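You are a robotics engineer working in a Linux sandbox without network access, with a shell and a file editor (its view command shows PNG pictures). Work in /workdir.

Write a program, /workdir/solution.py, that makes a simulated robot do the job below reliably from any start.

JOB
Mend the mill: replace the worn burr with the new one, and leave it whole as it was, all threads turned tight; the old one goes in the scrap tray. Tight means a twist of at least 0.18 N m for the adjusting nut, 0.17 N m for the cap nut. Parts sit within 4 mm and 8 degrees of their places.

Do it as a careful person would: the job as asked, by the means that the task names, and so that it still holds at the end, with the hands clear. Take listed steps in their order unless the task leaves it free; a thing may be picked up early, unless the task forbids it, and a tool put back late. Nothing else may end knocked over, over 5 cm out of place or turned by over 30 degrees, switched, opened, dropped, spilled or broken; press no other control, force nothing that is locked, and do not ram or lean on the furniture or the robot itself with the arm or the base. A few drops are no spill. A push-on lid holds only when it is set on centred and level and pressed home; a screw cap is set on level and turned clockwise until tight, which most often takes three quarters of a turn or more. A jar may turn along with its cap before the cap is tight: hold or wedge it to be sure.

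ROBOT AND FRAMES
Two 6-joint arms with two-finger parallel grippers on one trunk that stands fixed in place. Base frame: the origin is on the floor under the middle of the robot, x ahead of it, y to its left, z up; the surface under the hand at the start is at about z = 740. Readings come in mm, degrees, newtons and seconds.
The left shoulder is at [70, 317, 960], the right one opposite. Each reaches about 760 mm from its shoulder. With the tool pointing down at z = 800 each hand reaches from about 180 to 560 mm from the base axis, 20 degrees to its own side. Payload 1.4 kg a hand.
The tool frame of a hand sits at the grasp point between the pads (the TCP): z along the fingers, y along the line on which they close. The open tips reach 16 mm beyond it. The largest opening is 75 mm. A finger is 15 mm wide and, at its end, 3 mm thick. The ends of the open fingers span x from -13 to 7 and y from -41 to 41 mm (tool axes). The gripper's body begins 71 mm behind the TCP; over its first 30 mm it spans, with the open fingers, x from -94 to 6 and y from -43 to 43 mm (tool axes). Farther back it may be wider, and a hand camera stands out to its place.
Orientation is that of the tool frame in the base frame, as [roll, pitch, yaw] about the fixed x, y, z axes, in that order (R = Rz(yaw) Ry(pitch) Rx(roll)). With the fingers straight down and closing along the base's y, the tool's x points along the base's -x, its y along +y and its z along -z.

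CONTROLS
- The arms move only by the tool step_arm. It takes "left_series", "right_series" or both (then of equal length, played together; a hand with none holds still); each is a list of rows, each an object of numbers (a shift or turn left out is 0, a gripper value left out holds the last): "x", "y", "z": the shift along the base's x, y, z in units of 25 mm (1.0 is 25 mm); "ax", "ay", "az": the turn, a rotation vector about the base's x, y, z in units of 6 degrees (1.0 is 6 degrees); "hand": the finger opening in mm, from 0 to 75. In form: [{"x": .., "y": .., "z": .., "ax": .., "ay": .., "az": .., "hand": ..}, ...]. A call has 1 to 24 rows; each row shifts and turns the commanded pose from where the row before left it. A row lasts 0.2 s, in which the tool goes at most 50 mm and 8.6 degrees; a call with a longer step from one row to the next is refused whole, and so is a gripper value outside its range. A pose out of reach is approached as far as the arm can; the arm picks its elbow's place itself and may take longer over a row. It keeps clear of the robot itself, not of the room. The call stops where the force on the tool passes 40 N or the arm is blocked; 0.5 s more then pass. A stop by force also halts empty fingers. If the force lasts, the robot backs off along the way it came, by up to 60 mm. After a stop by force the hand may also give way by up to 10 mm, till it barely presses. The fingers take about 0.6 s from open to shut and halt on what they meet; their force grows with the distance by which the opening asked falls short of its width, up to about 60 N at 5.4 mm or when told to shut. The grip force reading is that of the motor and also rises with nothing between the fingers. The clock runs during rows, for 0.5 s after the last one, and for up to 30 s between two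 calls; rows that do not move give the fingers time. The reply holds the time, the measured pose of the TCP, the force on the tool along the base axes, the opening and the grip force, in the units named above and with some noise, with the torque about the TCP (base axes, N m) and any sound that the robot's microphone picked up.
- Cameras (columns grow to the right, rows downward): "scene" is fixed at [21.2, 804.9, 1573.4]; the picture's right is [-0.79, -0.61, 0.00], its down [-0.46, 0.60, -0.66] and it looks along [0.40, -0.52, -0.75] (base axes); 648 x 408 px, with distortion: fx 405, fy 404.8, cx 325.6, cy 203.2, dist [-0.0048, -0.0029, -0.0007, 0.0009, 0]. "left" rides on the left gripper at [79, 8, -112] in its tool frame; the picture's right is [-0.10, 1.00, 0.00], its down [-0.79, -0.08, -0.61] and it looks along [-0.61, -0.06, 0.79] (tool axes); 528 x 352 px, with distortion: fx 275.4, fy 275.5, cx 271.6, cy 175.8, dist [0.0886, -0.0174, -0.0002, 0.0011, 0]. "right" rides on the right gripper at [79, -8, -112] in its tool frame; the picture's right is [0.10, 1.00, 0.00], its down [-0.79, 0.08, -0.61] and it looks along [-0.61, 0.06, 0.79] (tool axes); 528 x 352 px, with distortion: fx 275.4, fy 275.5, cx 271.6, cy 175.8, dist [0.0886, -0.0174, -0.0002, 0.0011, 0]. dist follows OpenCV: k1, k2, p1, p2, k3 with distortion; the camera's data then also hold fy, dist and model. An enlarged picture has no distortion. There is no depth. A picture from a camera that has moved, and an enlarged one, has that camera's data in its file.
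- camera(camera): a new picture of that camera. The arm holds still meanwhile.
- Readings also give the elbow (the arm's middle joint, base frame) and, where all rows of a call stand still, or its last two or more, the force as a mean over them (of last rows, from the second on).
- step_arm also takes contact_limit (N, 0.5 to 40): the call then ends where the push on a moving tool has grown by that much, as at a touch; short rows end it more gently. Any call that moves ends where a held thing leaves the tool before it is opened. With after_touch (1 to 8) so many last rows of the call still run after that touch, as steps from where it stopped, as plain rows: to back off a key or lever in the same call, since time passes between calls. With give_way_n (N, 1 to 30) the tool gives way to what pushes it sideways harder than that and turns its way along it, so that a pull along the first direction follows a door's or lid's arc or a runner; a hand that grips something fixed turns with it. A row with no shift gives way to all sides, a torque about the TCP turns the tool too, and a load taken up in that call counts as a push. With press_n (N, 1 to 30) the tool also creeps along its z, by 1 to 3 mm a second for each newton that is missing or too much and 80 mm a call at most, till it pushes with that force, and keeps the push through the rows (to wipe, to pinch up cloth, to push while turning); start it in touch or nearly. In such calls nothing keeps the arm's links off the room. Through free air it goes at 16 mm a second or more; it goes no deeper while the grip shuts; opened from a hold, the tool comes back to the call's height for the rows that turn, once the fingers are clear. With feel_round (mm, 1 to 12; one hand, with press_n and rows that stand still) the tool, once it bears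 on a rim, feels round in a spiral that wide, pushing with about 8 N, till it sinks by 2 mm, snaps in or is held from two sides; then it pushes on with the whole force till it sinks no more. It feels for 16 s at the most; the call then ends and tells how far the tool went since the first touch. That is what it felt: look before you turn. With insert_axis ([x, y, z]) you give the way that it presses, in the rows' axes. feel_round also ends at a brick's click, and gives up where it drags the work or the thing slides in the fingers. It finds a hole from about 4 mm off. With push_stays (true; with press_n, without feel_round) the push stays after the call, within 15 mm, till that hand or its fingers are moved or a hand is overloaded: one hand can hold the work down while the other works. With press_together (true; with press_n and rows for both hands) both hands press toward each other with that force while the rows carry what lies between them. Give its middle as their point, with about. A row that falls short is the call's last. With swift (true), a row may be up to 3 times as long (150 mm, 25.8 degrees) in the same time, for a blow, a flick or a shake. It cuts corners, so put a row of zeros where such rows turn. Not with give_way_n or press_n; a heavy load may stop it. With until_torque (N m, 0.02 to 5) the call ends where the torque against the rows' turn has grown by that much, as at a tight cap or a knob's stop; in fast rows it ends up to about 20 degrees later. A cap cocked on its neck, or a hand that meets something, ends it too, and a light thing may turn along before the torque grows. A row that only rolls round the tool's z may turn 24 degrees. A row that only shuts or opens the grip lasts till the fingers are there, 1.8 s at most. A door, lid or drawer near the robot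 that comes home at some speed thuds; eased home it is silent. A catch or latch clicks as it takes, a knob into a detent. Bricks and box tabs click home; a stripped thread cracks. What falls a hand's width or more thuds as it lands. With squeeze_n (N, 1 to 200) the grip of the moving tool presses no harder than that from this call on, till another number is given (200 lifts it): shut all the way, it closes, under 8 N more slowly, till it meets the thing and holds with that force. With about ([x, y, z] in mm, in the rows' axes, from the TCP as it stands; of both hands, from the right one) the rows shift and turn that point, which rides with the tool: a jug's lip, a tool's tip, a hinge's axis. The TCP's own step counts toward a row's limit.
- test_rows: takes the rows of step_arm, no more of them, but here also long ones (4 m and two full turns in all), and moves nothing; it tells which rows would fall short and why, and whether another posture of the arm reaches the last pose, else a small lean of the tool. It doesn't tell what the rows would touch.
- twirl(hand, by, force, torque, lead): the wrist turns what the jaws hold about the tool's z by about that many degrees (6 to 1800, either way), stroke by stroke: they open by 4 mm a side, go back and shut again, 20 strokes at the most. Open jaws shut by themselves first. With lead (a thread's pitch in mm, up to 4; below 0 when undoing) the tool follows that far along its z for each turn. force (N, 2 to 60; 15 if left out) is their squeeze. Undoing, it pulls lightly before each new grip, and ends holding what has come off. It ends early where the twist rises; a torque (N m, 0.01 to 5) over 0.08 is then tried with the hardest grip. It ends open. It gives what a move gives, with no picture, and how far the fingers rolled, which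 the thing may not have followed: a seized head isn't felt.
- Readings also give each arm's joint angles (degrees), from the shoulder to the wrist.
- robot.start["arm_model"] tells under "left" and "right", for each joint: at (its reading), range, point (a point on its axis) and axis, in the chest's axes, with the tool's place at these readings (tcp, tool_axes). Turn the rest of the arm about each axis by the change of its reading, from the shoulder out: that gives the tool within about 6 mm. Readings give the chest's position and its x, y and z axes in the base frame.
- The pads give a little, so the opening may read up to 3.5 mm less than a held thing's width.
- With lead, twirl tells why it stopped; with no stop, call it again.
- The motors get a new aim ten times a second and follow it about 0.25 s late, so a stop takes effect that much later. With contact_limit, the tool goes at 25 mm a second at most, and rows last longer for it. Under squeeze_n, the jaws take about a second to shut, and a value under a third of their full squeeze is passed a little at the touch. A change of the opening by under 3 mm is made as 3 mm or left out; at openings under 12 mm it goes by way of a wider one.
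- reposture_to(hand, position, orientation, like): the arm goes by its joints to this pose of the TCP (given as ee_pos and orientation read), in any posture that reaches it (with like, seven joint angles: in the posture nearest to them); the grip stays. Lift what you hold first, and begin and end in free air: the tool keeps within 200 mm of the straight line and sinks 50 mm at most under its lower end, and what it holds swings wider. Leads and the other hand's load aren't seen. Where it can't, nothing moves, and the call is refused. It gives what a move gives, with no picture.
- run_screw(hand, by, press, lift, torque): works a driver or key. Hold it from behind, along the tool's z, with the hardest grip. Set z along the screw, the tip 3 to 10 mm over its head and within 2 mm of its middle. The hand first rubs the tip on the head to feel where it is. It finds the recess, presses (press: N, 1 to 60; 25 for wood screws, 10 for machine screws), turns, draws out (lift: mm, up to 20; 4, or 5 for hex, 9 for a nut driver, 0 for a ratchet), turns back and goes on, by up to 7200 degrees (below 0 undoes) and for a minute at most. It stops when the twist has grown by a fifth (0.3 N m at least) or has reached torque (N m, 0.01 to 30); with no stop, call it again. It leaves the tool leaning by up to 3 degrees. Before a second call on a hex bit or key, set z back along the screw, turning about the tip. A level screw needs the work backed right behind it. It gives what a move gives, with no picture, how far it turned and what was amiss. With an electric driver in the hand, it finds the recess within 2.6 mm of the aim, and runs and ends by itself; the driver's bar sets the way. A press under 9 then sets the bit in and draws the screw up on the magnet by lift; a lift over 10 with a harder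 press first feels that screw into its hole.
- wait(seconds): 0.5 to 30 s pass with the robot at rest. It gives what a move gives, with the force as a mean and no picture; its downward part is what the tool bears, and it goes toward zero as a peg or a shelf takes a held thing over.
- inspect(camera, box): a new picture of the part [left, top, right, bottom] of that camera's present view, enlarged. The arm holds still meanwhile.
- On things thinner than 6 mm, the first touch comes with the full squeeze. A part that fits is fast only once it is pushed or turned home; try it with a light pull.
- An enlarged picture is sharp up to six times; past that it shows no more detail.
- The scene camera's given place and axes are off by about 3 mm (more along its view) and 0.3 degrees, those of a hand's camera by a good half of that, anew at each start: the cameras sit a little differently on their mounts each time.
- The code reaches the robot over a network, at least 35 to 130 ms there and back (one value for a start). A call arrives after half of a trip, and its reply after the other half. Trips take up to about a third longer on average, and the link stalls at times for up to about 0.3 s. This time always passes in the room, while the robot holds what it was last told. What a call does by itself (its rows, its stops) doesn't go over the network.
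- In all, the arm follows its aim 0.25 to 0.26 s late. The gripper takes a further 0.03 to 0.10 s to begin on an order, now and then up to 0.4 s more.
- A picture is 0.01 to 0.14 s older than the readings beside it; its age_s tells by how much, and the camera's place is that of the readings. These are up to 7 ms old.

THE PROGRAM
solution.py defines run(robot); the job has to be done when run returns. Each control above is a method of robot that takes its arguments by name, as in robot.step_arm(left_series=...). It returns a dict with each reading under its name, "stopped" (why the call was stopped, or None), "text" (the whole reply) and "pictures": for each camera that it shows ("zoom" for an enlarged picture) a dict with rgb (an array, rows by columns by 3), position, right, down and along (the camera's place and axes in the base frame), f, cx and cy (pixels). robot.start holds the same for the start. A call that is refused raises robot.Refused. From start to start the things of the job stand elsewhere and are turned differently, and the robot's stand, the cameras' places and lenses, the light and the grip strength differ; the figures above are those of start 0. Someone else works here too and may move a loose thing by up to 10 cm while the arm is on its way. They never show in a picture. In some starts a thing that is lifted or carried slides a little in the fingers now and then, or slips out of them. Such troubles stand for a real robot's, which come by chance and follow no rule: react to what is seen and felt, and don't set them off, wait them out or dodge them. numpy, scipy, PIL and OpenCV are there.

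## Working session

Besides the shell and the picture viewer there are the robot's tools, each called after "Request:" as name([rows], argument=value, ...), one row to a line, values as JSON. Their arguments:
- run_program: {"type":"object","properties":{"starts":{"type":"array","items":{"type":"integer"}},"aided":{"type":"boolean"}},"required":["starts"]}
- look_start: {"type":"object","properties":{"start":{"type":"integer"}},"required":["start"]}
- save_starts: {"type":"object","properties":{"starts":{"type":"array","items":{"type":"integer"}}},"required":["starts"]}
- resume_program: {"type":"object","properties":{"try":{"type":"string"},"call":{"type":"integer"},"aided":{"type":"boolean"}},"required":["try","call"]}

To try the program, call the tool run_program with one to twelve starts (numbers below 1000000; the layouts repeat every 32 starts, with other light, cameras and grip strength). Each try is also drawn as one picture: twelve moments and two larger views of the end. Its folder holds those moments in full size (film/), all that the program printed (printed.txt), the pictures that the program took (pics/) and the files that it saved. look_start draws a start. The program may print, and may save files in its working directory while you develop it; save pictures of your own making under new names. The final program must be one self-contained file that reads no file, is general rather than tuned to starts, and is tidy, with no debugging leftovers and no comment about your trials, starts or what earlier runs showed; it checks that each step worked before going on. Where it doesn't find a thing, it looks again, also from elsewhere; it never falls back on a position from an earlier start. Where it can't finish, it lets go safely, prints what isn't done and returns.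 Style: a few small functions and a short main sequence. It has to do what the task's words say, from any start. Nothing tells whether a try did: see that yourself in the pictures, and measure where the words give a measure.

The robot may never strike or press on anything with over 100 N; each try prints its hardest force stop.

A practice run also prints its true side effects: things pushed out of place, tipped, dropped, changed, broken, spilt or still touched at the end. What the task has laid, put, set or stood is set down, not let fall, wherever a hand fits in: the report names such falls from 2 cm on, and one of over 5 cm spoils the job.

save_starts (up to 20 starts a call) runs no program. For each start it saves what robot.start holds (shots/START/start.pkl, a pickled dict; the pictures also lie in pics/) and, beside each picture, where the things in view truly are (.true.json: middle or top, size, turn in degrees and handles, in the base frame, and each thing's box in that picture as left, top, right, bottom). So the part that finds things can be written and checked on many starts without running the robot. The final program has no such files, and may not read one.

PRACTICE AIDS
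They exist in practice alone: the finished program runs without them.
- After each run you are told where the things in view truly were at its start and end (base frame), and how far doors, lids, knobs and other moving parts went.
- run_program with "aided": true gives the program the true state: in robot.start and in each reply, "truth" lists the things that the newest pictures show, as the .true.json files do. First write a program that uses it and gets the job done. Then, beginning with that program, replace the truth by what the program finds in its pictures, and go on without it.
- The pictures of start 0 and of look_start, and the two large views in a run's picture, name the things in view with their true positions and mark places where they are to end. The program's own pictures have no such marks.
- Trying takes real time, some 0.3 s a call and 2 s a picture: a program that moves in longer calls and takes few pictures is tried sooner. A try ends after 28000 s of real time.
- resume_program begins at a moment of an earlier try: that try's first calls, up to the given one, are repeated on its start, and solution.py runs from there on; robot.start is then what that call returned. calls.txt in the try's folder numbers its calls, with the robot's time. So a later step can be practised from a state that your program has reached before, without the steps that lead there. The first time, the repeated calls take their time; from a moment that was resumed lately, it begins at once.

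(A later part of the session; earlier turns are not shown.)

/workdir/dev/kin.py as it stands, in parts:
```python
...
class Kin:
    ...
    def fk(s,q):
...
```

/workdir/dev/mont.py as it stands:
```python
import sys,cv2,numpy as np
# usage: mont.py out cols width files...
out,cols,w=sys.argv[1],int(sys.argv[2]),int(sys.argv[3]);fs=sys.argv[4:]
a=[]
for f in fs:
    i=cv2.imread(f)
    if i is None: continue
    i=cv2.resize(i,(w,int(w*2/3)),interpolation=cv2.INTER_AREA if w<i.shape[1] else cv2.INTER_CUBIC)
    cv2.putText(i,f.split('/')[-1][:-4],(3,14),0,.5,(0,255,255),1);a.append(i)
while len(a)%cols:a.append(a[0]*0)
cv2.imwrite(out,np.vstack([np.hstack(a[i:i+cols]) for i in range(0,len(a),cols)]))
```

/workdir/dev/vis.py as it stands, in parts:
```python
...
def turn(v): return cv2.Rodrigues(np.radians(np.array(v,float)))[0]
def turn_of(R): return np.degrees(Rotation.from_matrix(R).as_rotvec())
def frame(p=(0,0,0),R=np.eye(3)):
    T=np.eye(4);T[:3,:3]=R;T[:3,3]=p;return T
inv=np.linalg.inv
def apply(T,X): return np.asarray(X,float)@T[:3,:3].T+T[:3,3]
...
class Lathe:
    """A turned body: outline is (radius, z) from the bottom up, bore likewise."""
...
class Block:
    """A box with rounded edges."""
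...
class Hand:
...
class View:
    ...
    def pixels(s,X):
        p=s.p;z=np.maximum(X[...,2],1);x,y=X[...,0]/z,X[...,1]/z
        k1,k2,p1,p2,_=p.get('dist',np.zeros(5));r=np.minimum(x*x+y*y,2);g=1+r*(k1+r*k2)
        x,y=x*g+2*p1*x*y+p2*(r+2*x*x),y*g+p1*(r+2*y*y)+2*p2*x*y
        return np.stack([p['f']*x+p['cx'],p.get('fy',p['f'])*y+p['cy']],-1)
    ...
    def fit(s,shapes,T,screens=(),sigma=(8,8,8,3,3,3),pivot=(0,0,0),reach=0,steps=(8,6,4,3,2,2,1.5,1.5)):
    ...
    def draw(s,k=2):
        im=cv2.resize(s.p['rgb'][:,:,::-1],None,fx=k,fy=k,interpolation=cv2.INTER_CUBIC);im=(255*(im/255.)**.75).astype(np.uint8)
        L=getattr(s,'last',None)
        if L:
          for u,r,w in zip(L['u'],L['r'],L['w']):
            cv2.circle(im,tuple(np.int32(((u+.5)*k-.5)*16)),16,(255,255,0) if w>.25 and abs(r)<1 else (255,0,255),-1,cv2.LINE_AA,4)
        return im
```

```bash
cd /workdir/dev; sed -i 's/^d=bundle(V\[::2\].*/d=dict(bh=68.1,b0=1.3,bz=12.3,br=.6,wh=53.5,th=59.9,t0=67,t1=75.3,tr=2.5,rz=111,fr=21.75,fz=129,rr=49)/' /tmp/t1.py; python3 /tmp/t1.py >/dev/null; cat > /tmp/t3.py <<'E'
import sys;sys.path.insert(0,'/workdir/dev')
from vis import *
from kin import Kin
import pickle
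from scipy.optimize import least_squares
np.set_printoptions(precision=2,suppress=True,linewidth=200)
out=pickle.load(open('/tmp/poses.pkl','rb'))
for s in (14,7,21):
    log,T,st=pickle.load(open(f'/workdir/runs/006_start{s}/log.pkl','rb'));K=Kin(st,'left')
    D=[o for o in out if o[0]==s];c=np.array(T['coffee mill']['centre'])
    Q=[np.array(o[3]['left_joint angles'])[[0,1,3,4,5,6]] for o in D];Js=[K.fk(q)[2] for q in Q]
    def res(x,mode):
        r=[]
        for o,J in zip(D,Js):
            read,true=o[1],o[2];e=J@np.radians(x[:6])
            P=frame(read[:3,3]+e[:3],turn(np.degrees(e[3:]))@read[:3,:3])@frame(x[6:9],turn(x[9:12]))
            true=frame(c+x[12:15],turn([0,0,x[15]]))@frame(-c)@true
            r.append(np.r_[true[:3,3]-P[:3,3],turn_of(true[:3,:3]@P[:3,:3].T)*3])
        return np.r_[np.ravel(r),x/np.array(mode)*.5]
    for mode in ([3]*6+[1.5]*3+[.2]*3+[.5,.5,.3,.4],[3]*6+[5]*3+[3]*3+[.5,.5,.3,.4]):
        x=least_squares(res,np.zeros(16),args=(mode,)).x;r=res(x,mode)[:-16].reshape(-1,6)/[1,1,1,3,3,3]
        print(s,x,'rms',r.std(0))
    if s==7: print(r)
E
python3 /tmp/t3.py
```

```text
14 [-2.19  0.44  0.32  0.45 -3.98  1.12 -2.12 -2.   -2.58 -0.11 -0.05  0.08 -0.42 -0.21  0.03  1.05] rms [0.37 0.94 0.8  0.15 0.17 0.23]
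14 [-2.18  0.55  0.26  0.54 -3.95  5.57 -2.53  1.19 -3.15 -0.12 -0.06  4.52 -0.5  -0.17  0.04  1.04] rms [0.35 0.94 0.76 0.15 0.16 0.23]
7 [-0.7   0.96  0.19  1.74  0.9  -0.99 -1.27 -1.22 -4.18 -0.15  0.31  0.02 -3.24  1.99 -0.08  1.03] rms [0.68 0.96 0.83 0.13 0.2  0.21]
7 [-0.71  0.96  0.27  1.65  0.9  -0.76 -1.32 -1.08 -4.56 -0.16  0.33  0.24 -3.17  1.94 -0.04  1.05] rms [0.67 0.97 0.84 0.13 0.19 0.21]
[[ 0.53  0.3   0.96 -0.23 -0.19  0.03]
 [ 0.88  1.88  0.02 -0.41 -0.42  0.37]
 [ 1.33  1.12  0.57 -0.02 -0.06  0.28]
 [ 0.43  0.6   0.25 -0.04  0.18 -0.31]
 [-0.39 -0.58  0.53 -0.2  -0.22 -0.27]
 [-0.84 -1.96  0.99 -0.06 -0.47 -0.01]
 [ 0.17 -0.64  0.4   0.08 -0.07 -0.06]
 [ 0.34 -0.19  0.99 -0.06 -0.21  0.16]
 [-0.24 -0.04 -0.86  0.04  0.21  0.  ]
 [-0.43 -1.33 -0.52  0.16  0.1  -0.11]
 [ 0.72 -0.13 -0.49  0.26  0.03 -0.12]
 [-1.53 -0.95 -0.83 -0.06 -0.14 -0.13]
 [ 0.04  0.18 -0.72  0.27  0.23  0.24]
 [ 0.1   0.36 -0.87 -0.03  0.23  0.02]
 [ 0.59  0.96  0.18 -0.04  0.3   0.  ]
 [-0.12  0.25 -0.24  0.01  0.44 -0.56]
 [-0.56 -0.61  0.65  0.1  -0.16  0.04]
 [ 0.41 -1.71  1.45  0.07 -0.06 -0.22]
 [ 1.28  0.82  0.49 -0.03  0.09  0.34]
 [-0.7   0.4   0.31 -0.04  0.01 -0.16]
 [ 1.09  1.08  0.62 -0.14 -0.12 -0.01]
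 [ 0.42 -2.    2.18  0.07  0.03 -0.01]
 [-0.2   0.12 -0.86  0.05  0.01  0.1 ]
 [ 0.58  0.63 -1.09  0.06  0.11  0.2 ]
 [ 0.52  1.08 -0.67  0.06  0.02  0.32]
 [ 0.45  0.9  -0.33 -0.03  0.    0.23]
 [-0.63 -0.91 -0.82 -0.01 -0.02 -0.09]
 [-0.45 -0.72 -0.94  0.    0.   -0.12]
 [-0.61 -0.85 -1.27 -0.06 -0.03 -0.12]]
21 [-0.34  1.01 -0.02  1.81 -0.21 -1.39 -0.47 -1.18 -3.36 -0.18  0.08  0.03 -3.46  0.88  0.07 -0.09] rms [0.6  1.04 0.88 0.09 0.23 0.19]
21 [-0.34  1.01  0.03  1.75 -0.2  -0.16 -0.49 -0.28 -3.67 -0.2   0.08  1.25 -3.42  0.87  0.1  -0.08] rms [0.59 1.05 0.88 0.09 0.23 0.19]
```

```bash
cd /workdir/dev; cat > harness.py <<'E'
import pickle,sys,time
sys.path.insert(0,'/workdir/dev')
from vis import *
from kin import Kin
np.set_printoptions(precision=1,suppress=True,linewidth=200)
DOWN=np.diag([-1.,1,-1])
def ori(yaw,tilt=0): return turn([0,0,yaw])@turn([0,-tilt,0])@DOWN
BOX=[Block([-68.1,-68.1,1.3],[68.1,68.1,12.3],.6),Block([-53.5,-53.5,5],[53.5,53.5,69],1),Block([-59.9,-59.9,67],[59.9,59.9,75.3],2.5)]
HOPPER=Lathe([(30,76),(30,92),(45,106),(49,108),(49,110)],[(49,109.5)],bore=[(24,76),(24,92),(44,110)])
COVER=Lathe([(49,110),(49,111),(21.75,129),(11,130),(11,141)],[(49,111),(21.75,129)])
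HUB=Lathe([(10,141),(10,153)],[])
CAP=Lathe([(12,153),(12,166),(9.5,170),(4,172.5)],[(12,166)])
class Arm:
    def __init__(s,robot,side):
        s.robot,s.side=robot,side; s.r=robot.start; s.log=[]; s.dp=np.zeros(3); s.dR=np.eye(3); s.eye=np.zeros(3)
    def read(s): return frame(s.r[s.side+'_ee_pos'],Rotation.from_euler('xyz',s.r[s.side+'_orientation'],degrees=True).as_matrix())
    def J1(s): return turn([0,0,s.q()[0]*(-1 if s.side=='left' else 1)])
    def pose(s):
        T=s.read();J=s.J1();return frame(T[:3,3]+J@s.dp,J@s.dR@J.T@T[:3,:3])
    def q(s): return np.array(s.r[s.side+'_joint angles'])[[0,1,3,4,5,6]]
    def w(s): return s.r[s.side+'_gripper_width']
    def call(s,name,**k):
        s.r=getattr(s.robot,name)(**k);return s.r
    def step(s,d,a=(0,0,0),hand=None,v=25,w=8,n=1,**k):
        d=np.array(d,float);a=np.array(a,float)
        n=max(n,int(np.ceil(max(np.linalg.norm(d)/v,np.linalg.norm(a)/w))))
        row=dict(zip(('x','y','z','ax','ay','az'),map(float,np.r_[d/25,a/6]/n)))
        if hand is not None: row['hand']=hand
        while n>0:
            s.call('step_arm',**{s.side+'_series':[row]*min(n,24)},**k);n-=24
            if s.r['stopped']: print('STOP',s.r['stopped']);break
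        return s.r
    def go(s,p,R,tol=None,**k):
        for i in range(1 if tol is None else 12):
            T=s.pose();d,a=p-T[:3,3],turn_of(R@T[:3,:3].T)
            if i and np.linalg.norm(d)<tol and np.linalg.norm(a)<.6: break
            g=1 if i==0 else .8
            s.step(d*g,a*g,**k)
    def pic(s,box=None,cam=None,tag=''):
        cam=cam or s.side
        r=s.robot.camera(camera=cam) if box is None else s.robot.inspect(camera=cam,box=[int(b) for b in box])
        p=r['pictures'][cam if box is None else 'zoom']
        s.log.append(dict(pic=p,r={k:v for k,v in s.r.items() if k!='pictures'},tag=tag,cam=cam,truth=r.get('truth'),pose=s.pose()))
        if tag: cv2.imwrite(tag+'.png',p['rgb'][:,:,::-1])
        s.truth={t['name']:t for t in r.get('truth') or []}
        return p
    def scene(s,X,h,tag):
        sc=s.robot.start['pictures'].get('scene') or s.robot.camera(camera='scene')['pictures']['scene'];v=View(sc);c=apply(inv(v.pose),X);u=v.pixels(c);k=h*sc['f']/c[2]
        return s.pic([max(0,u[0]-1.58*k),max(0,u[1]-k),min(648,u[0]+1.58*k),min(408,u[1]+k)],'scene',tag)
    def look(s,M,shapes,tag='',reach=20,sigma=(8,8,8,3,3,3)):
        v=View(s.pic());C=inv(s.read())@v.pose
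        X,q=v.fit(shapes,inv(s.pose()@C)@M,[(Hand(s.w()),inv(C))],pivot=(0,0,150),reach=reach,sigma=sigma)
        true=M@inv(X)@inv(C);old=s.pose();J=s.J1();T=s.read()
        s.dp=J.T@(true[:3,3]-T[:3,3]);s.dR=J.T@true[:3,:3]@T[:3,:3].T@J
        s.log[-1].update(pose=true,M=M)
        print('look',tag,'q %.2f'%q,'moved',true[:3,3]-old[:3,3],turn_of(true[:3,:3]@old[:3,:3].T),'dp',s.dp,turn_of(s.dR))
        if tag: cv2.imwrite(tag+'.png',v.draw())
    def show(s,n=''):
        r=s.r;h=s.side
        print(n,r['time'],s.pose()[:3,3],'F',r[h+'_contact_force'],r[h+'_wrist_torque'],'w',r[h+'_gripper_width'],r[h+'_finger_force'],r['stopped'] or '')
    def extra(s): print('   |'.join(l for l in s.r['text'].split('\n') if not l.startswith(('left_','right_','chest','time'))))
    def tr(s,*names):
        for n,t in s.truth.items():
            if not names or any(k in n for k in names): print('    ',n,t.get('centre'),t['size'],t['yaw'],t.get('tilt'),t.get('foot_top_z'))
    def save(s): pickle.dump(s.log,open('log.pkl','wb'))
def mill_of(robot):
    t={t['name']:t for t in robot.start['truth']}['coffee mill'];return frame([*t['centre'][:2],740],turn([0,0,t['yaw']]))
E
cd ..; cat > solution.py <<'E'
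import sys;sys.path.insert(0,'/workdir/dev')
from harness import *
def run(robot):
    A=Arm(robot,'left');M=mill_of(robot);m=M[:3,3];y0=np.degrees(np.arctan2(m[1]-300,m[0]-60))
    S=BOX+[HOPPER,COVER,HUB,CAP];R=ori(y0,0);back=turn([0,0,y0])@[-1,0,0]
    A.step([0,0,90],hand=40)
    A.go(m+[0,0,220]+30*back,R);A.look(M,S,reach=30)
    A.go(m+[0,0,200]+2*back*-1,R,tol=1);A.look(M,S,'a')
    A.go(m+[0,0,172]-2*back,R,tol=.7,v=8);A.look(M,S,'b');A.go(m+[0,0,172]-2*back,R,tol=.7,v=8);A.show()
    A.scene(m+[0,0,165],50,'s1')
    A.step([0,0,0],hand=0,squeeze_n=30);A.show('grip');A.extra();A.look(M,S,'c');A.tr()
    A.scene(m+[0,0,165],50,'s2')
    for i in range(8):
        A.step([0,0,0],[0,0,5]);A.show('turn');A.pic();A.tr('mill','cap','crank')
    A.look(M,S,'d')
    A.call('twirl',hand='left',by=-360,force=30,lead=-1);A.show('twirl');A.extra();A.look(M,S,'e');A.tr()
    A.scene(m+[0,0,165],50,'s3')
    A.save()
E
```

```text
(no output)
```

Request:
run_program(starts=[14], aided=true)

```text
start 14: the program ran to its end; ended at 54 s after 40 calls; force stops 0; side effects: ml top is still touched; picture: runs/007_start14/film.png
truly, at the start (base frame, mm): coffee mill middle [427.0, 182.0, 822.0], turned -64.0 degrees; grounds drawer middle [412.0, 175.0, 772.0], turned -64.0 degrees; burr middle [417.0, 31.0, 753.0], turned -149.0 degrees; copper hopper cover middle [427.0, 182.0, 865.0], turned -64.0 degrees; crank handle middle [446.0, 142.0, 901.0], turned -64.0 degrees; cap nut middle [427.0, 182.0, 903.0], turned -64.0 degrees; scrap top [524.0, -142.0, 744.0], turned 93.0 degrees; scrap tray middle [524.0, -142.0, 751.0], turned 93.0 degrees; leaflet middle [731.0, -34.0, 873.0], turned -83.0 degrees
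truly, at the end (base frame, mm): coffee mill middle [427.0, 182.0, 822.0], turned -64.0 degrees; grounds drawer middle [412.0, 175.0, 772.0], turned -64.0 degrees; burr middle [417.0, 31.0, 753.0], turned -149.0 degrees; copper hopper cover middle [427.0, 182.0, 865.0], turned -64.0 degrees; crank handle middle [447.0, 142.0, 901.0], turned -63.0 degrees; cap nut middle [427.0, 182.0, 903.0], turned 36.0 degrees; scrap top [524.0, -142.0, 744.0], turned 93.0 degrees; scrap tray middle [524.0, -142.0, 751.0], turned 93.0 degrees; leaflet middle [731.0, -34.0, 873.0], turned -83.0 degrees
6.0, 41.0] -64.0 0 [881.0, 922.0]
     cap nut [427.0, 182.0, 903.0] [24.0, 24.0, 20.0] -46.0 0 [893.0, 912.0]
turn 21.2 [429.1 181.7 912.1] F [-2.0, 1.1, 0.1] [-0.23, -0.04, -0.09] w 23.0 26.3 
     coffee mill [427.0, 182.0, 822.0] [136.0, 136.0, 165.0] -64.0 0 [740.0, 905.0]
     crank handle [446.0, 142.0, 901.0] [109.0, 26.0, 41.0] -64.0 0 [881.0, 922.0]
     cap nut [427.0, 182.0, 903.0] [24.0, 24.0, 20.0] -40.0 0 [893.0, 913.0]
turn 22.2 [428.5 182.  911.8] F [-3.0, 1.3, -0.5] [-0.26, -0.05, -0.07] w 23.0 26.1 
     coffee mill [427.0, 182.0, 822.0] [136.0, 136.0, 165.0] -64.0 0 [740.0, 905.0]
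     crank handle [446.0, 142.0, 901.0] [109.0, 26.0, 41.0] -64.0 0 [881.0, 922.0]
     cap nut [427.0, 182.0, 903.0] [24.0, 24.0, 20.0] -35.0 0 [893.0, 913.0]
turn 23.1 [429.1 182.8 911.8] F [-3.1, 0.1, 1.3] [-0.11, -0.14, -0.11] w 23.0 26.0 
     coffee mill [427.0, 182.0, 822.0] [136.0, 136.0, 165.0] -64.0 0 [740.0, 905.0]
     crank handle [447.0, 142.0, 901.0] [109.0, 26.0, 41.0] -64.0 0 [881.0, 922.0]
     cap nut [427.0, 182.0, 903.0] [24.0, 24.0, 20.0] -30.0 0 [893.0, 913.0]
turn 24.1 [428.8 182.9 911.6] F [0.5, 1.5, -0.3] [-0.23, -0.2, -0.06] w 23.2 26.6 
     coffee mill [427.0, 182.0, 822.0] [136.0, 136.0, 165.0] -64.0 0 [740.0, 905.0]
     crank handle [447.0, 142.0, 901.0] [109.0, 26.0, 41.0] -64.0 0 [881.0, 922.0]
     cap nut [427.0, 182.0, 903.0] [24.0, 24.0, 20.0] -25.0 0 [893.0, 913.0]
look d q 0.88 moved [ 2.1 -0.6  1.9] [ 0.3 -0.1  0.1] dp [ 1.   1.9 -0.1] [-3.6  0.9  2.3]
twirl 53.2 [427.1 185.3 912.2] F [0.0, -0.2, -0.6] [0.03, -0.07, 0.0] w 22.6 27.0 the arm has no room for the strokes
fingers rolled: -63.0   |strokes: 4   |stopped: the arm has no room for the strokes
look e q 0.86 moved [1.1 2.7 0.7] [-0.1  0.1 -0.2] dp [1.4 4.8 0.6] [-3.7  1.   2.1]
     coffee mill [427.0, 182.0, 822.0] [136.0, 136.0, 165.0] -64.0 0 [740.0, 905.0]
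     grounds drawer [412.0, 175.0, 772.0] [82.0, 112.0, 36.0] -64.0 0 [754.0, 790.0]
     burr [417.0, 31.0, 753.0] [30.0, 30.0, 26.0] -149.0 0 [740.0, 766.0]
     copper hopper cover [427.0, 182.0, 865.0] [98.0, 98.0, 31.0] -64.0 0 [850.0, 881.0]
     crank handle [447.0, 142.0, 901.0] [109.0, 26.0, 41.0] -63.0 1 [880.0, 922.0]
     cap nut [427.0, 182.0, 903.0] [24.0, 24.0, 20.0] 36.0 0 [893.0, 913.0]
     scrap None [124.0, 94.0] 93.0 None None
     scrap tray [524.0, -142.0, 751.0] [130.0, 100.0, 22.0] 93.0 0 [740.0, 762.0]
     leaflet [731.0, -34.0, 873.0] [420.0, 193.0, 265.0] -83.0 0 [740.0, 1005.0]
```

```bash
cd /workdir/runs/007_start14; grep -v '^     ' printed.txt | head -14; python3 ../../dev/mont.py /tmp/l.png 3 648 s1.png s2.png s3.png b.png c.png e.png
```

```text
look  q 0.87 moved [-0.8  1.2 -0.2] [-3.3  2.   2.5] dp [-1.1  0.9 -0.2] [-3.8  0.9  2.5]
look a q 0.93 moved [ 0.2 -0.4 -2. ] [-0.1  0.1 -0.3] dp [-0.9  0.6 -2.2] [-3.9  1.   2.1]
look b q 0.86 moved [-0.   1.   0.4] [-0.1  0.  -0. ] dp [-1.2  1.5 -1.8] [-3.9  1.   2.1]
 14.1 [429.1 182.  912.2] F [-8.5, 3.1, -2.4] [0.0, -0.05, -0.03] w 40.0 0.0 
grip 15.9 [429.8 180.  913.4] F [-0.4, 1.2, 0.7] [-0.15, 0.01, 0.0] w 23.0 26.3 
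left joints allow a turn about the tool's z of: [120.0, -120.0]
look c q 0.89 moved [ 0.1  0.4 -0.1] [-0.  -0.   0.1] dp [-1.2  1.9 -1.9] [-3.9  1.   2.2]
turn 17.3 [429.7 182.2 912.9] F [-10.0, 4.5, -0.2] [-0.13, -0.07, -0.13] w 23.0 26.0 
turn 18.2 [429.7 181.9 912.8] F [-2.5, 1.6, -0.8] [-0.23, -0.04, -0.16] w 23.0 26.1 
turn 19.2 [429.2 182.3 912.5] F [-2.4, 2.0, 0.2] [-0.2, -0.09, -0.1] w 23.0 25.5 
turn 20.2 [429.6 181.8 912.2] F [-1.0, 1.8, -0.5] [-0.22, -0.06, -0.09] w 23.0 26.3 
turn 21.2 [429.1 181.7 912.1] F [-2.0, 1.1, 0.1] [-0.23, -0.04, -0.09] w 23.0 26.3 
turn 22.2 [428.5 182.  911.8] F [-3.0, 1.3, -0.5] [-0.26, -0.05, -0.07] w 23.0 26.1 
turn 23.1 [429.1 182.8 911.8] F [-3.1, 0.1, 1.3] [-0.11, -0.14, -0.11] w 23.0 26.0 
```

View /tmp/l.png

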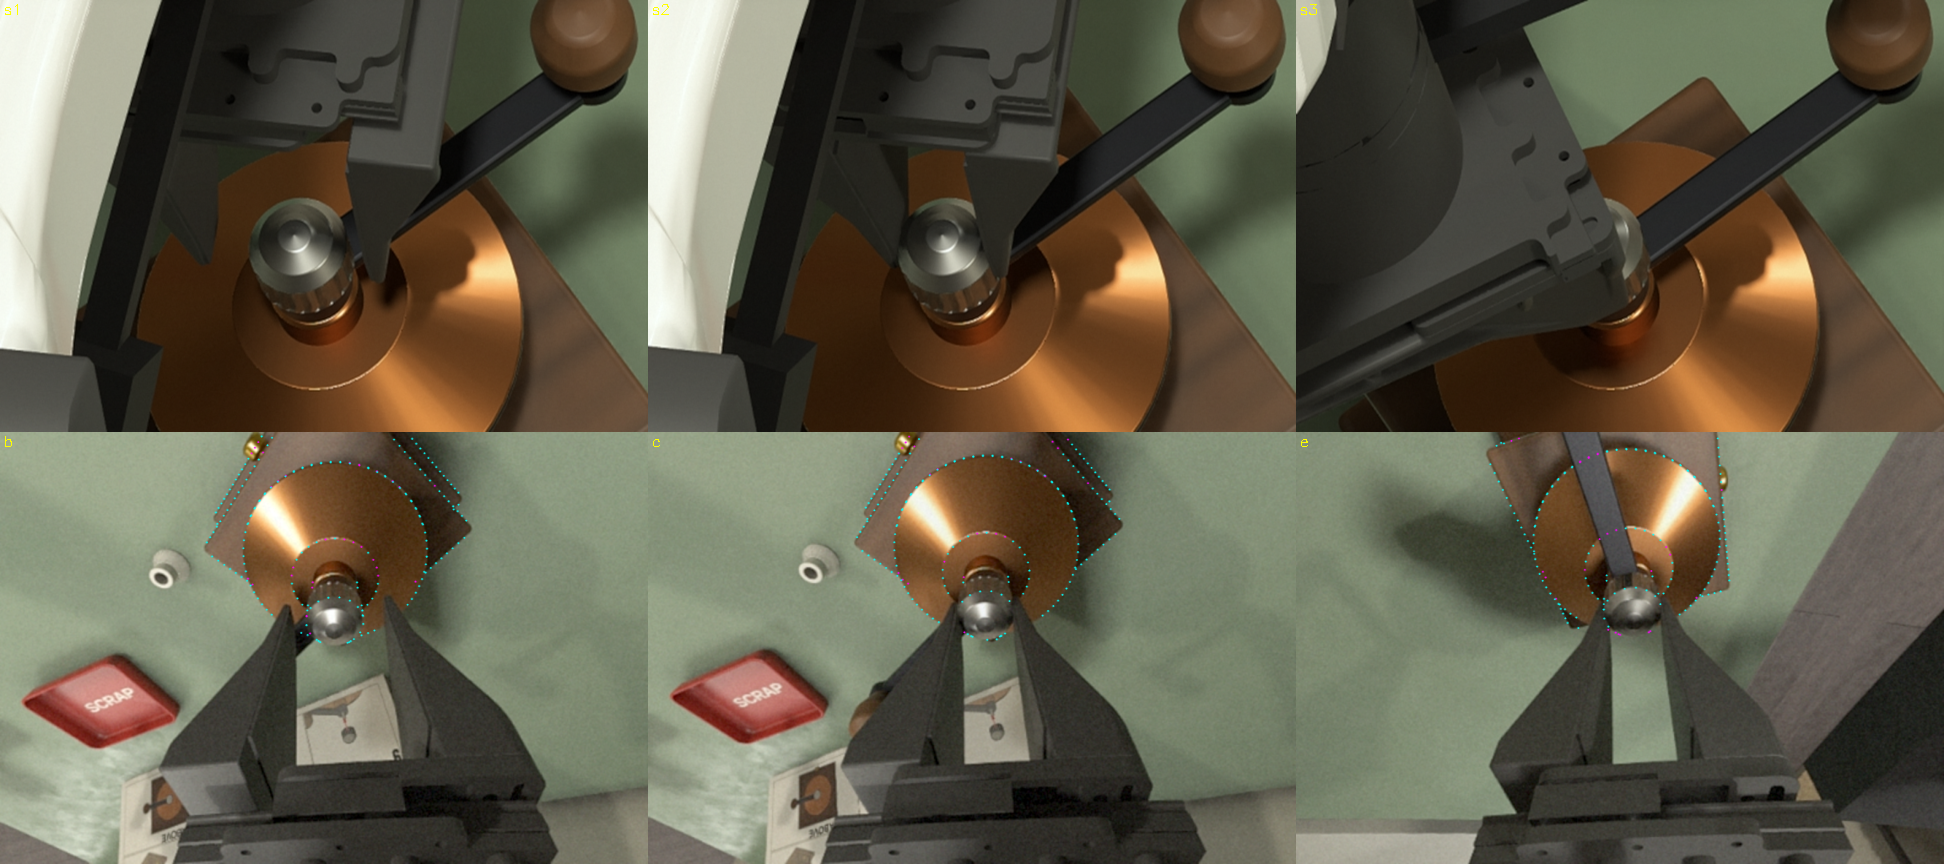

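```bash
cd /workdir; cat >> dev/harness.py <<'E'
def arc(A,axis,deg,dz=0,w=8,**k):
    T=A.pose();about=np.array([axis[0],axis[1],T[2,3]])-T[:3,3]
    return A.step([0,0,dz],[0,0,deg],w=w,about=[float(a) for a in about],**k)
def tcp_for(pt,R,tip=(1,0,12)): return np.array(pt)-R@np.array(tip,float)
E
cat > solution.py <<'E'
import sys;sys.path.insert(0,'/workdir/dev')
from harness import *
def run(robot):
    A=Arm(robot,'left');M=mill_of(robot);m=M[:3,3];y0=np.degrees(np.arctan2(m[1]-300,m[0]-60))
    S=BOX+[HOPPER,COVER,HUB,CAP];R=ori(y0-50,15);back=turn([0,0,y0])@[-1,0,0]
    A.step([0,0,90],hand=34)
    A.go(m+[0,0,215]+30*back,ori(y0,15));A.look(M,S,reach=30)
    A.go(m+[0,0,200],R,tol=1);A.look(M,S)
    S=BOX+[HOPPER,COVER]
    for i in range(22):
        R=ori(y0-50,15);p=tcp_for(m+[0,0,160+i*.25],R)
        A.go(p,R,tol=1,v=8);A.look(M,S,'b' if i==0 else '');A.go(p,R,tol=.7,v=8)
        A.step([0,0,0],hand=0,squeeze_n=30);A.show('grip')
        arc(A,m,100,.3);A.show('turned');A.pic();A.tr('cap')
        z=A.pose()[2,3];A.step([0,0,6],v=2);A.show('pull');A.pic([200,80,350,180],tag='z%d'%i);A.tr('cap','mill')
        if A.truth['cap nut']['centre'][2]>903+i*.35+3: break
        A.step([0,0,-6],v=3);A.step([0,0,0],hand=34)
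        arc(A,m,-100)
    A.step([0,0,25],v=4);A.look(M,S,'c');A.pic([200,60,350,160],tag='zz');A.tr()
    A.scene(m+[0,0,165],50,'s3')
    A.save()
E
```

```text
(no output)
```

Request:
run_program(starts=[14], aided=true)

```text
start 14: the program ran to its end; ended at 393 s after 364 calls; force stops 0; side effects: ml top is still touched; picture: runs/008_start14/film.png
truly, at the start (base frame, mm): coffee mill middle [427.0, 182.0, 822.0], turned -64.0 degrees; grounds drawer middle [412.0, 175.0, 772.0], turned -64.0 degrees; burr middle [417.0, 31.0, 753.0], turned -149.0 degrees; copper hopper cover middle [427.0, 182.0, 865.0], turned -64.0 degrees; crank handle middle [446.0, 142.0, 901.0], turned -64.0 degrees; cap nut middle [427.0, 182.0, 903.0], turned -64.0 degrees; scrap top [524.0, -142.0, 744.0], turned 93.0 degrees; scrap tray middle [524.0, -142.0, 751.0], turned 93.0 degrees; leaflet middle [731.0, -34.0, 873.0], turned -83.0 degrees
truly, at the end (base frame, mm): coffee mill middle [427.0, 182.0, 822.0], turned -64.0 degrees; grounds drawer middle [413.0, 175.0, 772.0], turned -64.0 degrees; burr middle [417.0, 31.0, 753.0], turned -149.0 degrees; copper hopper cover middle [427.0, 182.0, 865.0], turned -64.0 degrees; crank handle middle [452.0, 143.0, 895.0], turned -57.0 degrees; cap nut middle [432.0, 180.0, 939.0], turned -28.0 degrees; scrap top [524.0, -142.0, 744.0], turned 93.0 degrees; scrap tray middle [524.0, -142.0, 751.0], turned 93.0 degrees; leaflet middle [731.0, -34.0, 873.0], turned -83.0 degrees
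.1  0.  -0.2] dp [-4.9  1.  -2.8] [-3.6  1.3  1.4]
grip 355.6 [425.5 183.9 917. ] F [2.1, -1.7, 0.7] [0.01, 0.06, 0.05] w 22.8 26.5 
turned 358.9 [423.7 181.  916.9] F [-5.6, 3.1, 0.9] [-0.22, -0.15, -0.09] w 22.8 25.9 
     cap nut [427.0, 182.0, 908.0] [24.0, 24.0, 20.0] 133.0 0 [898.0, 918.0]
pull 360.2 [423.7 181.6 917.2] F [-3.9, 0.8, -2.5] [-0.07, -0.1, -0.02] w 22.8 26.0 
     coffee mill [427.0, 182.0, 822.0] [136.0, 136.0, 165.0] -64.0 0 [740.0, 905.0]
     cap nut [427.0, 182.0, 908.0] [24.0, 24.0, 20.0] 133.0 0 [898.0, 918.0]
look  q 0.88 moved [ 0.3  0.3 -0.1] [-0.1 -0.   0.1] dp [-4.7  1.4 -2.9] [-3.7  1.2  1.5]
grip 369.7 [424.6 183.4 916.6] F [-0.9, 0.9, -0.7] [0.02, 0.1, -0.04] w 23.2 26.9 
turned 372.9 [423.1 181.7 916.1] F [-4.6, 2.8, 0.4] [-0.28, -0.1, -0.1] w 23.2 26.6 
     cap nut [427.0, 182.0, 909.0] [24.0, 24.0, 20.0] -127.0 0 [899.0, 918.0]
pull 374.3 [422.9 181.5 916.6] F [-3.8, 1.3, -3.0] [-0.15, -0.12, -0.04] w 23.2 26.6 
     coffee mill [427.0, 182.0, 822.0] [136.0, 136.0, 165.0] -64.0 0 [740.0, 905.0]
     cap nut [427.0, 182.0, 909.0] [24.0, 24.0, 20.0] -127.0 0 [899.0, 918.0]
look  q 0.88 moved [0.  0.2 0.1] [ 0.1 -0.   0. ] dp [-4.7  1.6 -2.8] [-3.6  1.2  1.5]
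grip 385.8 [425.2 183.5 917.8] F [-0.1, 0.0, 0.1] [-0.12, 0.07, -0.03] w 23.0 26.5 
turned 389.0 [424.3 182.  917.4] F [-7.3, 3.1, -0.4] [-0.05, -0.03, -0.07] w 23.0 26.3 
     cap nut [427.0, 182.0, 909.0] [24.0, 24.0, 20.0] -28.0 3 [899.0, 919.0]
pull 390.4 [425.5 180.9 922.4] F [-2.3, 1.1, -1.5] [0.05, 0.02, -0.03] w 23.0 26.4 
     coffee mill [427.0, 182.0, 822.0] [136.0, 136.0, 165.0] -64.0 0 [740.0, 905.0]
     cap nut [429.0, 181.0, 914.0] [24.0, 24.0, 20.0] -28.0 2 [904.0, 924.0]
look c q 0.83 moved [ 4.7 -1.5  0.9] [-0.2 -0.2  0.2] dp [ 0.2  1.7 -1.9] [-3.7  1.   1.7]
     coffee mill [427.0, 182.0, 822.0] [136.0, 136.0, 165.0] -64.0 0 [740.0, 905.0]
     grounds drawer [413.0, 175.0, 772.0] [82.0, 112.0, 36.0] -64.0 0 [754.0, 790.0]
     burr [417.0, 31.0, 753.0] [30.0, 30.0, 26.0] -149.0 0 [740.0, 766.0]
     copper hopper cover [427.0, 182.0, 865.0] [98.0, 98.0, 31.0] -64.0 0 [850.0, 881.0]
     crank handle [452.0, 143.0, 895.0] [109.0, 26.0, 41.0] -57.0 11 [865.0, 926.0]
     cap nut [432.0, 180.0, 939.0] [24.0, 24.0, 20.0] -28.0 2 [929.0, 949.0]
     scrap None [124.0, 94.0] 93.0 None None
     scrap tray [524.0, -142.0, 751.0] [130.0, 100.0, 22.0] 93.0 0 [740.0, 762.0]
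     leaflet [731.0, -34.0, 873.0] [420.0, 193.0, 265.0] -83.0 0 [740.0, 1005.0]
```

```bash
cd /workdir/runs/008_start14; cat printed.txt | grep -v 'coffee' | cut -c1-130 | head -70
```

```text
look  q 0.84 moved [-1.8  1.5 -0.9] [-3.4  2.3  1.5] dp [-2.2  0.9 -0.9] [-4.   1.2  1.5]
look  q 0.89 moved [-2.   2.  -1.7] [ 0.1 -0.  -0.1] dp [-4.7  2.1 -2.6] [-3.8  1.2  1.3]
look b q 0.83 moved [-0.5 -0.9 -0. ] [ 0.2 -0.1  0. ] dp [-4.9  1.1 -2.6] [-3.6  1.2  1.4]
grip 12.9 [425.  184.3 911. ] F [1.3, -1.1, 1.2] [0.0, 0.02, 0.04] w 22.8 27.2 
turned 16.1 [422.8 181.5 910.2] F [-6.3, 3.3, 0.0] [-0.26, -0.15, -0.08] w 22.6 27.1 
     cap nut [427.0, 182.0, 903.0] [24.0, 24.0, 20.0] 33.0 0 [893.0, 913.0]
pull 17.5 [422.6 181.6 910.6] F [-5.2, 1.8, -2.8] [-0.03, -0.11, -0.07] w 22.6 26.9 
     cap nut [427.0, 182.0, 903.0] [24.0, 24.0, 20.0] 33.0 0 [893.0, 913.0]
look  q 0.85 moved [0.4 0.9 0. ] [0.  0.1 0.1] dp [-4.8  2.  -2.6] [-3.6  1.3  1.5]
grip 31.2 [424.8 184.5 912.1] F [2.1, -0.7, 0.2] [-0.03, 0.14, -0.04] w 22.8 27.9 
turned 34.5 [422.9 180.6 911.7] F [-8.3, 4.9, -0.8] [-0.26, -0.2, -0.07] w 22.6 26.9 
     cap nut [427.0, 182.0, 903.0] [24.0, 24.0, 20.0] 135.0 0 [893.0, 913.0]
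pull 35.9 [422.7 181.1 912. ] F [-6.6, 3.3, -5.2] [-0.11, -0.08, -0.08] w 22.6 26.5 
     cap nut [427.0, 182.0, 903.0] [24.0, 24.0, 20.0] 135.0 0 [893.0, 913.0]
look  q 0.85 moved [-0.4 -0.9 -0.4] [-0.1 -0.  -0. ] dp [-4.9  1.1 -3. ] [-3.7  1.2  1.5]
grip 47.6 [424.4 182.9 913.5] F [-7.7, 2.2, -0.5] [-0.13, -0.04, -0.08] w 23.2 27.4 
turned 50.8 [423.8 182.6 913.3] F [-10.2, 2.9, -0.5] [-0.1, -0.2, -0.09] w 23.2 27.5 
     cap nut [427.0, 182.0, 904.0] [24.0, 24.0, 20.0] -124.0 0 [894.0, 913.0]
pull 52.2 [423.8 182.5 913.8] F [-4.1, 1.0, -2.5] [-0.08, -0.16, -0.09] w 23.2 27.7 
     cap nut [427.0, 182.0, 904.0] [24.0, 24.0, 20.0] -124.0 0 [894.0, 913.0]
look  q 0.85 moved [-0.  -0.7 -0. ] [ 0.  -0.  -0.2] dp [-4.7  0.4 -3. ] [-3.6  1.2  1.3]
grip 61.8 [424.9 184.8 913.1] F [1.3, -0.7, 2.5] [0.01, -0.01, 0.04] w 23.2 26.5 
turned 65.2 [422.5 180.7 913.4] F [1.6, -1.0, 0.8] [-0.07, -0.12, -0.09] w 23.2 26.8 
     cap nut [427.0, 182.0, 904.0] [24.0, 24.0, 20.0] -25.0 0 [894.0, 914.0]
pull 66.5 [422.1 180.3 913.6] F [-4.1, 1.8, -4.8] [-0.07, -0.12, 0.02] w 23.2 26.9 
     cap nut [427.0, 182.0, 904.0] [24.0, 24.0, 20.0] -25.0 0 [894.0, 914.0]
look  q 0.87 moved [0.3 1.4 0.3] [-0.1 -0.1  0.3] dp [-4.9  1.8 -2.6] [-3.7  1.1  1.6]
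grip 79.6 [425.2 184.4 913.3] F [1.6, -0.3, 2.3] [-0.06, 0.1, -0.02] w 22.8 27.3 
turned 83.0 [423.1 180.7 912.9] F [3.0, 0.5, 1.6] [-0.26, -0.05, -0.13] w 22.6 26.4 
     cap nut [427.0, 182.0, 904.0] [24.0, 24.0, 20.0] 70.0 0 [894.0, 914.0]
pull 84.3 [422.9 181.1 913.1] F [-5.6, 2.2, -4.0] [-0.1, -0.08, -0.06] w 22.6 26.6 
     cap nut [427.0, 182.0, 904.0] [24.0, 24.0, 20.0] 70.0 0 [894.0, 914.0]
look  q 0.85 moved [-0.4 -1.1  0. ] [ 0.  -0.  -0.2] dp [-4.8  0.7 -2.6] [-3.7  1.1  1.4]
grip 96.3 [424.8 184.4 912.9] F [-0.8, -1.0, 0.7] [0.03, -0.09, -0.03] w 22.8 26.4 
turned 99.6 [423.  181.1 912.9] F [-4.5, 2.5, -0.6] [-0.25, -0.15, -0.08] w 22.6 26.1 
     cap nut [427.0, 182.0, 904.0] [24.0, 24.0, 20.0] 173.0 0 [895.0, 914.0]
pull 101.0 [422.5 181.  913.3] F [-2.7, 1.8, -2.5] [-0.16, -0.09, -0.07] w 22.6 25.9 
     cap nut [427.0, 182.0, 904.0] [24.0, 24.0, 20.0] 173.0 0 [895.0, 914.0]
look  q 0.85 moved [ 0.6  1.4 -0.1] [0.  0.1 0.1] dp [-4.7  2.2 -2.8] [-3.7  1.2  1.5]
grip 114.5 [425.6 183.6 913.4] F [7.0, -2.1, 2.1] [-0.02, 0.2, 0.0] w 23.0 27.4 
turned 117.8 [424.  181.5 912.4] F [-3.1, 2.5, 0.0] [-0.18, -0.07, -0.08] w 23.0 27.2 
     cap nut [427.0, 182.0, 905.0] [24.0, 24.0, 20.0] -86.0 0 [895.0, 914.0]
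pull 119.2 [423.6 181.7 912.9] F [-6.3, 2.7, -4.7] [-0.11, -0.07, -0.12] w 23.0 27.3 
     cap nut [427.0, 182.0, 905.0] [24.0, 24.0, 20.0] -86.0 0 [895.0, 914.0]
look  q 0.82 moved [-0.6 -1.5  0.2] [ 0.  -0.  -0.3] dp [-4.8  0.6 -2.6] [-3.6  1.2  1.2]
grip 136.2 [425.  183.5 914.5] F [-0.7, -0.2, 0.4] [0.05, -0.06, 0.04] w 23.2 26.3 
turned 139.4 [424.1 181.6 914.1] F [-6.2, 3.4, -0.3] [-0.18, -0.19, -0.12] w 23.2 26.9 
     cap nut [427.0, 182.0, 905.0] [24.0, 24.0, 20.0] 13.0 0 [895.0, 915.0]
pull 140.8 [424.2 181.9 914.4] F [-7.8, 2.8, -4.5] [-0.13, -0.2, 0.0] w 23.2 27.0 
     cap nut [427.0, 182.0, 905.0] [24.0, 24.0, 20.0] 13.0 0 [895.0, 915.0]
look  q 0.86 moved [-0.2  0.1 -0.1] [-0.1 -0.1  0.2] dp [-5.   0.7 -2.7] [-3.7  1.1  1.4]
grip 157.1 [424.4 184.  913.4] F [-3.9, 1.3, -0.7] [-0.02, -0.18, -0.04] w 23.0 27.4 
turned 160.3 [422.5 180.2 913.2] F [-9.0, 4.4, 0.1] [-0.32, -0.12, -0.08] w 22.8 25.7 
     cap nut [427.0, 182.0, 905.0] [24.0, 24.0, 20.0] 110.0 0 [895.0, 915.0]
pull 161.7 [422.3 180.3 913.7] F [-5.2, 1.6, -0.5] [-0.15, -0.05, -0.08] w 22.8 26.4 
     cap nut [427.0, 182.0, 905.0] [24.0, 24.0, 20.0] 110.0 0 [895.0, 915.0]
look  q 0.88 moved [ 0.1 -0.2 -0.1] [-0.1  0.1 -0.1] dp [-4.9  0.6 -2.8] [-3.8  1.1  1.3]
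grip 171.9 [425.2 183.2 914. ] F [-1.7, -0.6, 0.4] [-0.01, -0.04, 0.02] w 22.6 26.8 
turned 175.2 [423.7 182.2 913.6] F [-6.7, 2.7, 1.0] [-0.22, -0.12, -0.09] w 22.6 26.9 
     cap nut [427.0, 182.0, 905.0] [24.0, 24.0, 20.0] -150.0 0 [896.0, 915.0]
pull 176.5 [423.6 181.9 913.9] F [-6.9, 2.7, -5.5] [-0.14, -0.14, -0.05] w 22.6 27.0 
     cap nut [427.0, 182.0, 905.0] [24.0, 24.0, 20.0] -150.0 0 [896.0, 915.0]
look  q 0.84 moved [ 0.2  0.5 -0.2] [ 0.1 -0.   0.2] dp [-4.9  1.1 -3. ] [-3.7  1.1  1.5]
grip 188.6 [425.5 183.1 914. ] F [1.2, 0.0, 1.3] [-0.01, 0.03, 0.03] w 22.8 27.3 
turned 191.9 [424.  181.1 913.2] F [2.3, -0.2, -0.6] [-0.26, -0.15, -0.14] w 22.8 26.7 
     cap nut [427.0, 182.0, 906.0] [24.0, 24.0, 20.0] -47.0 0 [896.0, 916.0]
pull 193.3 [423.8 181.4 913.4] F [-4.4, 2.5, -2.8] [-0.18, -0.14, -0.06] w 22.8 27.0 
     cap nut [427.0, 182.0, 906.0] [24.0, 24.0, 20.0] -46.0 0 [896.0, 916.0]
look  q 0.86 moved [-0.4 -1.1  0.4] [ 0.1 -0.  -0.2] dp [-4.9 -0.  -2.6] [-3.6  1.2  1.2]
grip 208.6 [424.5 184.1 914.8] F [3.1, -3.6, 0.9] [0.07, -0.04, 0.07] w 23.2 27.1 
```

```bash
cd /workdir/runs/008_start14; tail -3 calls.txt; python3 ../../dev/mont.py /tmp/l.png 3 648 z0.png z20.png z21.png c.png zz.png s3.png
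```

```text
362 392.7 s camera
363 393.0 s inspect
364 393.1 s inspect
```

View /tmp/l.png

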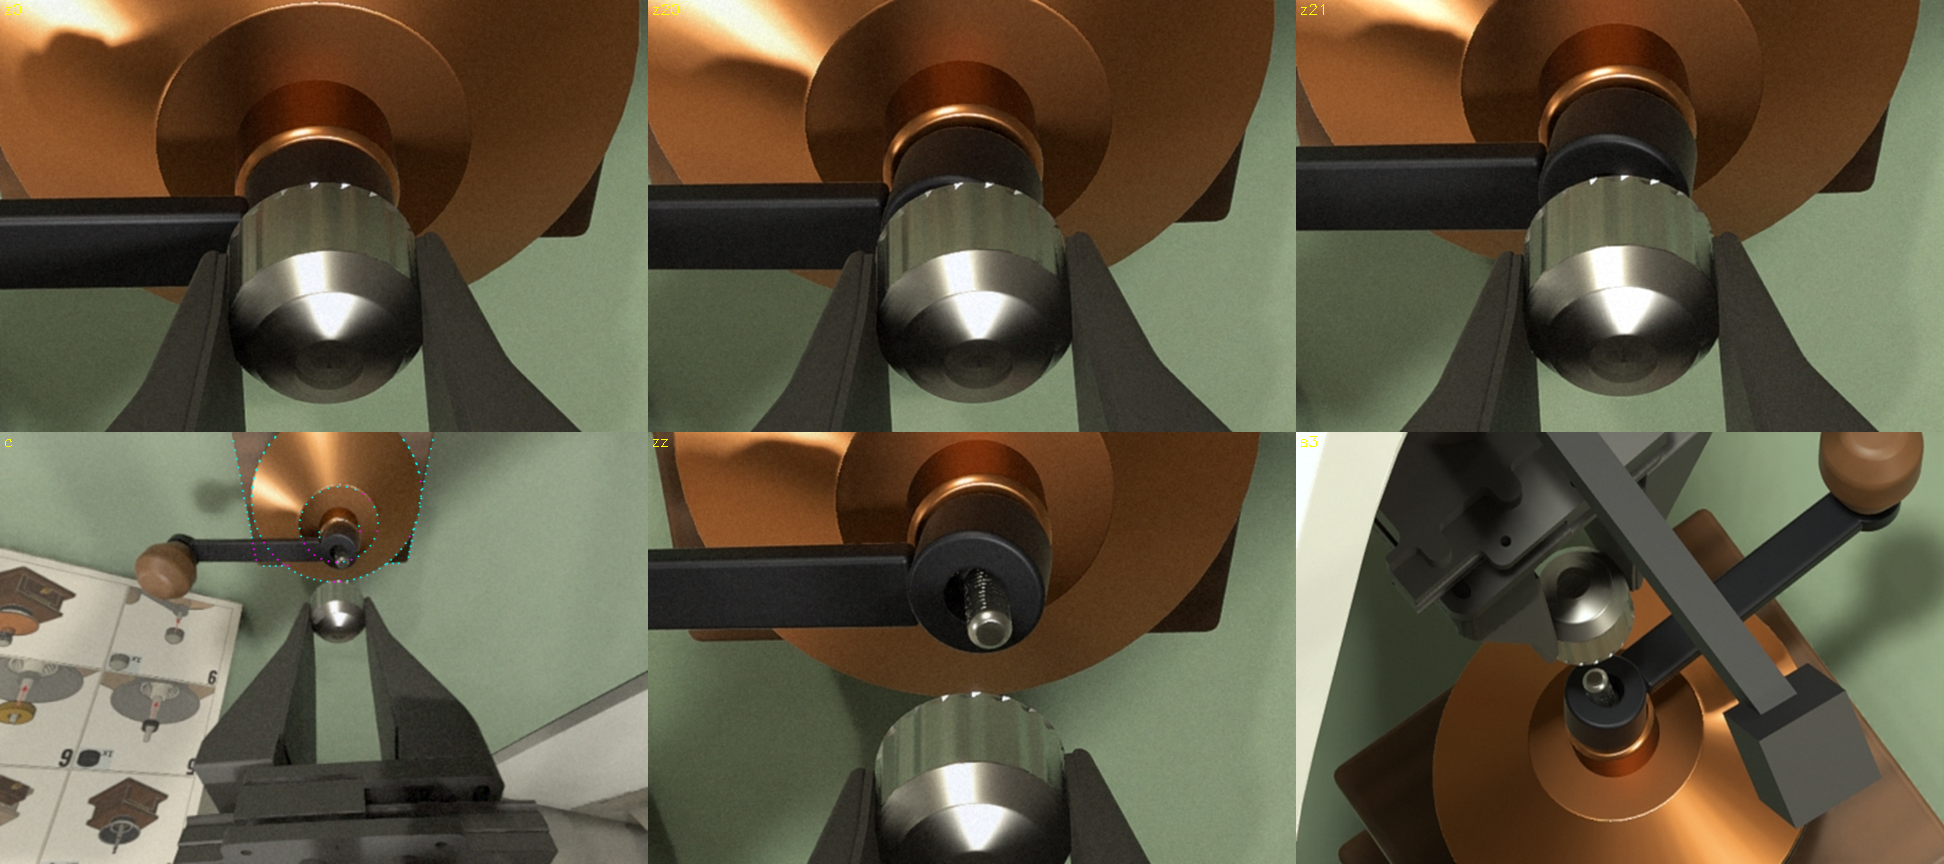

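```bash
cd /workdir; cat > solution.py <<'E'
import sys;sys.path.insert(0,'/workdir/dev')
from harness import *
def run(robot):
    A=Arm(robot,'left');M=frame([427,182,740],turn([0,0,-64]));m=M[:3,3];y0=-18
    A.call('wait',seconds=.5)
    S=BOX+[HOPPER,COVER];A.dR=turn([-3.7,1,1.7]);A.look(M,S)
    def down(xy,R,z,tag):
        A.go(np.array([*xy,A.pose()[2,3]]),R);A.go(np.array([*xy,z+22]),R,tol=2);A.show('over')
        for i in range(14):
            A.step([0,0,-2.5]);A.show('down')
            if A.r['left_contact_force'][2]>9:break
        A.pic(tag=tag+'0');A.tr(tag)
        A.step([0,0,0],hand=A.w()+14);A.step([0,0,40],v=10);A.pic(tag=tag);A.tr(tag)
        A.pic([200,20,350,120],tag=tag+'z')
    A.step([0,0,15])
    down((330,330),ori(5,15),758,'cap')
    A.go(np.array([340,300,960]),ori(0,15),hand=34)
    R=ori(-57,15);A.go(m+[0,0,205],R,tol=1);A.look(M,S,'a');A.pic([170,20,380,160],tag='az')
    p=tcp_for(m+[1,-1,147],R);A.go(p+[0,0,15],R,tol=1);A.look(M,S);A.go(p,R,tol=.7,v=6)
    A.step([0,0,0],hand=0,squeeze_n=50);A.show('grip');A.pic([170,60,380,200],tag='g');A.tr('crank')
    for i in range(5): A.step([0,0,8],v=4);A.show('lift');A.pic();A.tr('crank','cover')
    A.pic(tag='g2');A.pic([170,20,380,160],tag='g3');A.step([0,0,10])
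    down((400,400),ori(20,23),757,'crank')
    A.go(np.array([390,330,960]),ori(0,15),hand=34)
    R=ori(y0,15);A.go(m+[0,0,195],R,tol=1);A.look(M,S,'b');A.pic([200,20,350,120],tag='bz')
    p=tcp_for(m+[0,0,136],R);A.go(p+[0,0,15],R,tol=1);A.look(M,S);A.go(p,R,tol=.7,v=6)
    A.step([0,0,0],hand=0,squeeze_n=30);A.show('grip');A.pic(tag='h');A.tr('cover')
    for i in range(7): A.step([0,0,10],v=4);A.show('lift');A.pic();A.tr('cover','nut')
    A.pic(tag='h2')
    down((270,440),ori(30,15),778,'cover')
    A.go(np.array([300,400,960]),ori(0,15),hand=44)
    S=BOX+[HOPPER]
    A.go(m+[-20,6,200],R,tol=1);A.look(M,S,'i');A.tr();A.pic([190,0,370,120],tag='iz')
    A.go(m+[0,0,160],R,tol=1);A.look(M,S,'j');A.pic([190,30,370,150],tag='jz')
    A.go(m+[0,0,200],R);A.go(m+[-100,30,150],ori(y0,30));A.look(M,S,'k');A.pic([200,100,350,200],tag='kz')
    A.scene(m+[0,0,120],60,'s3')
    A.save()
E
```

```text
(no output)
```

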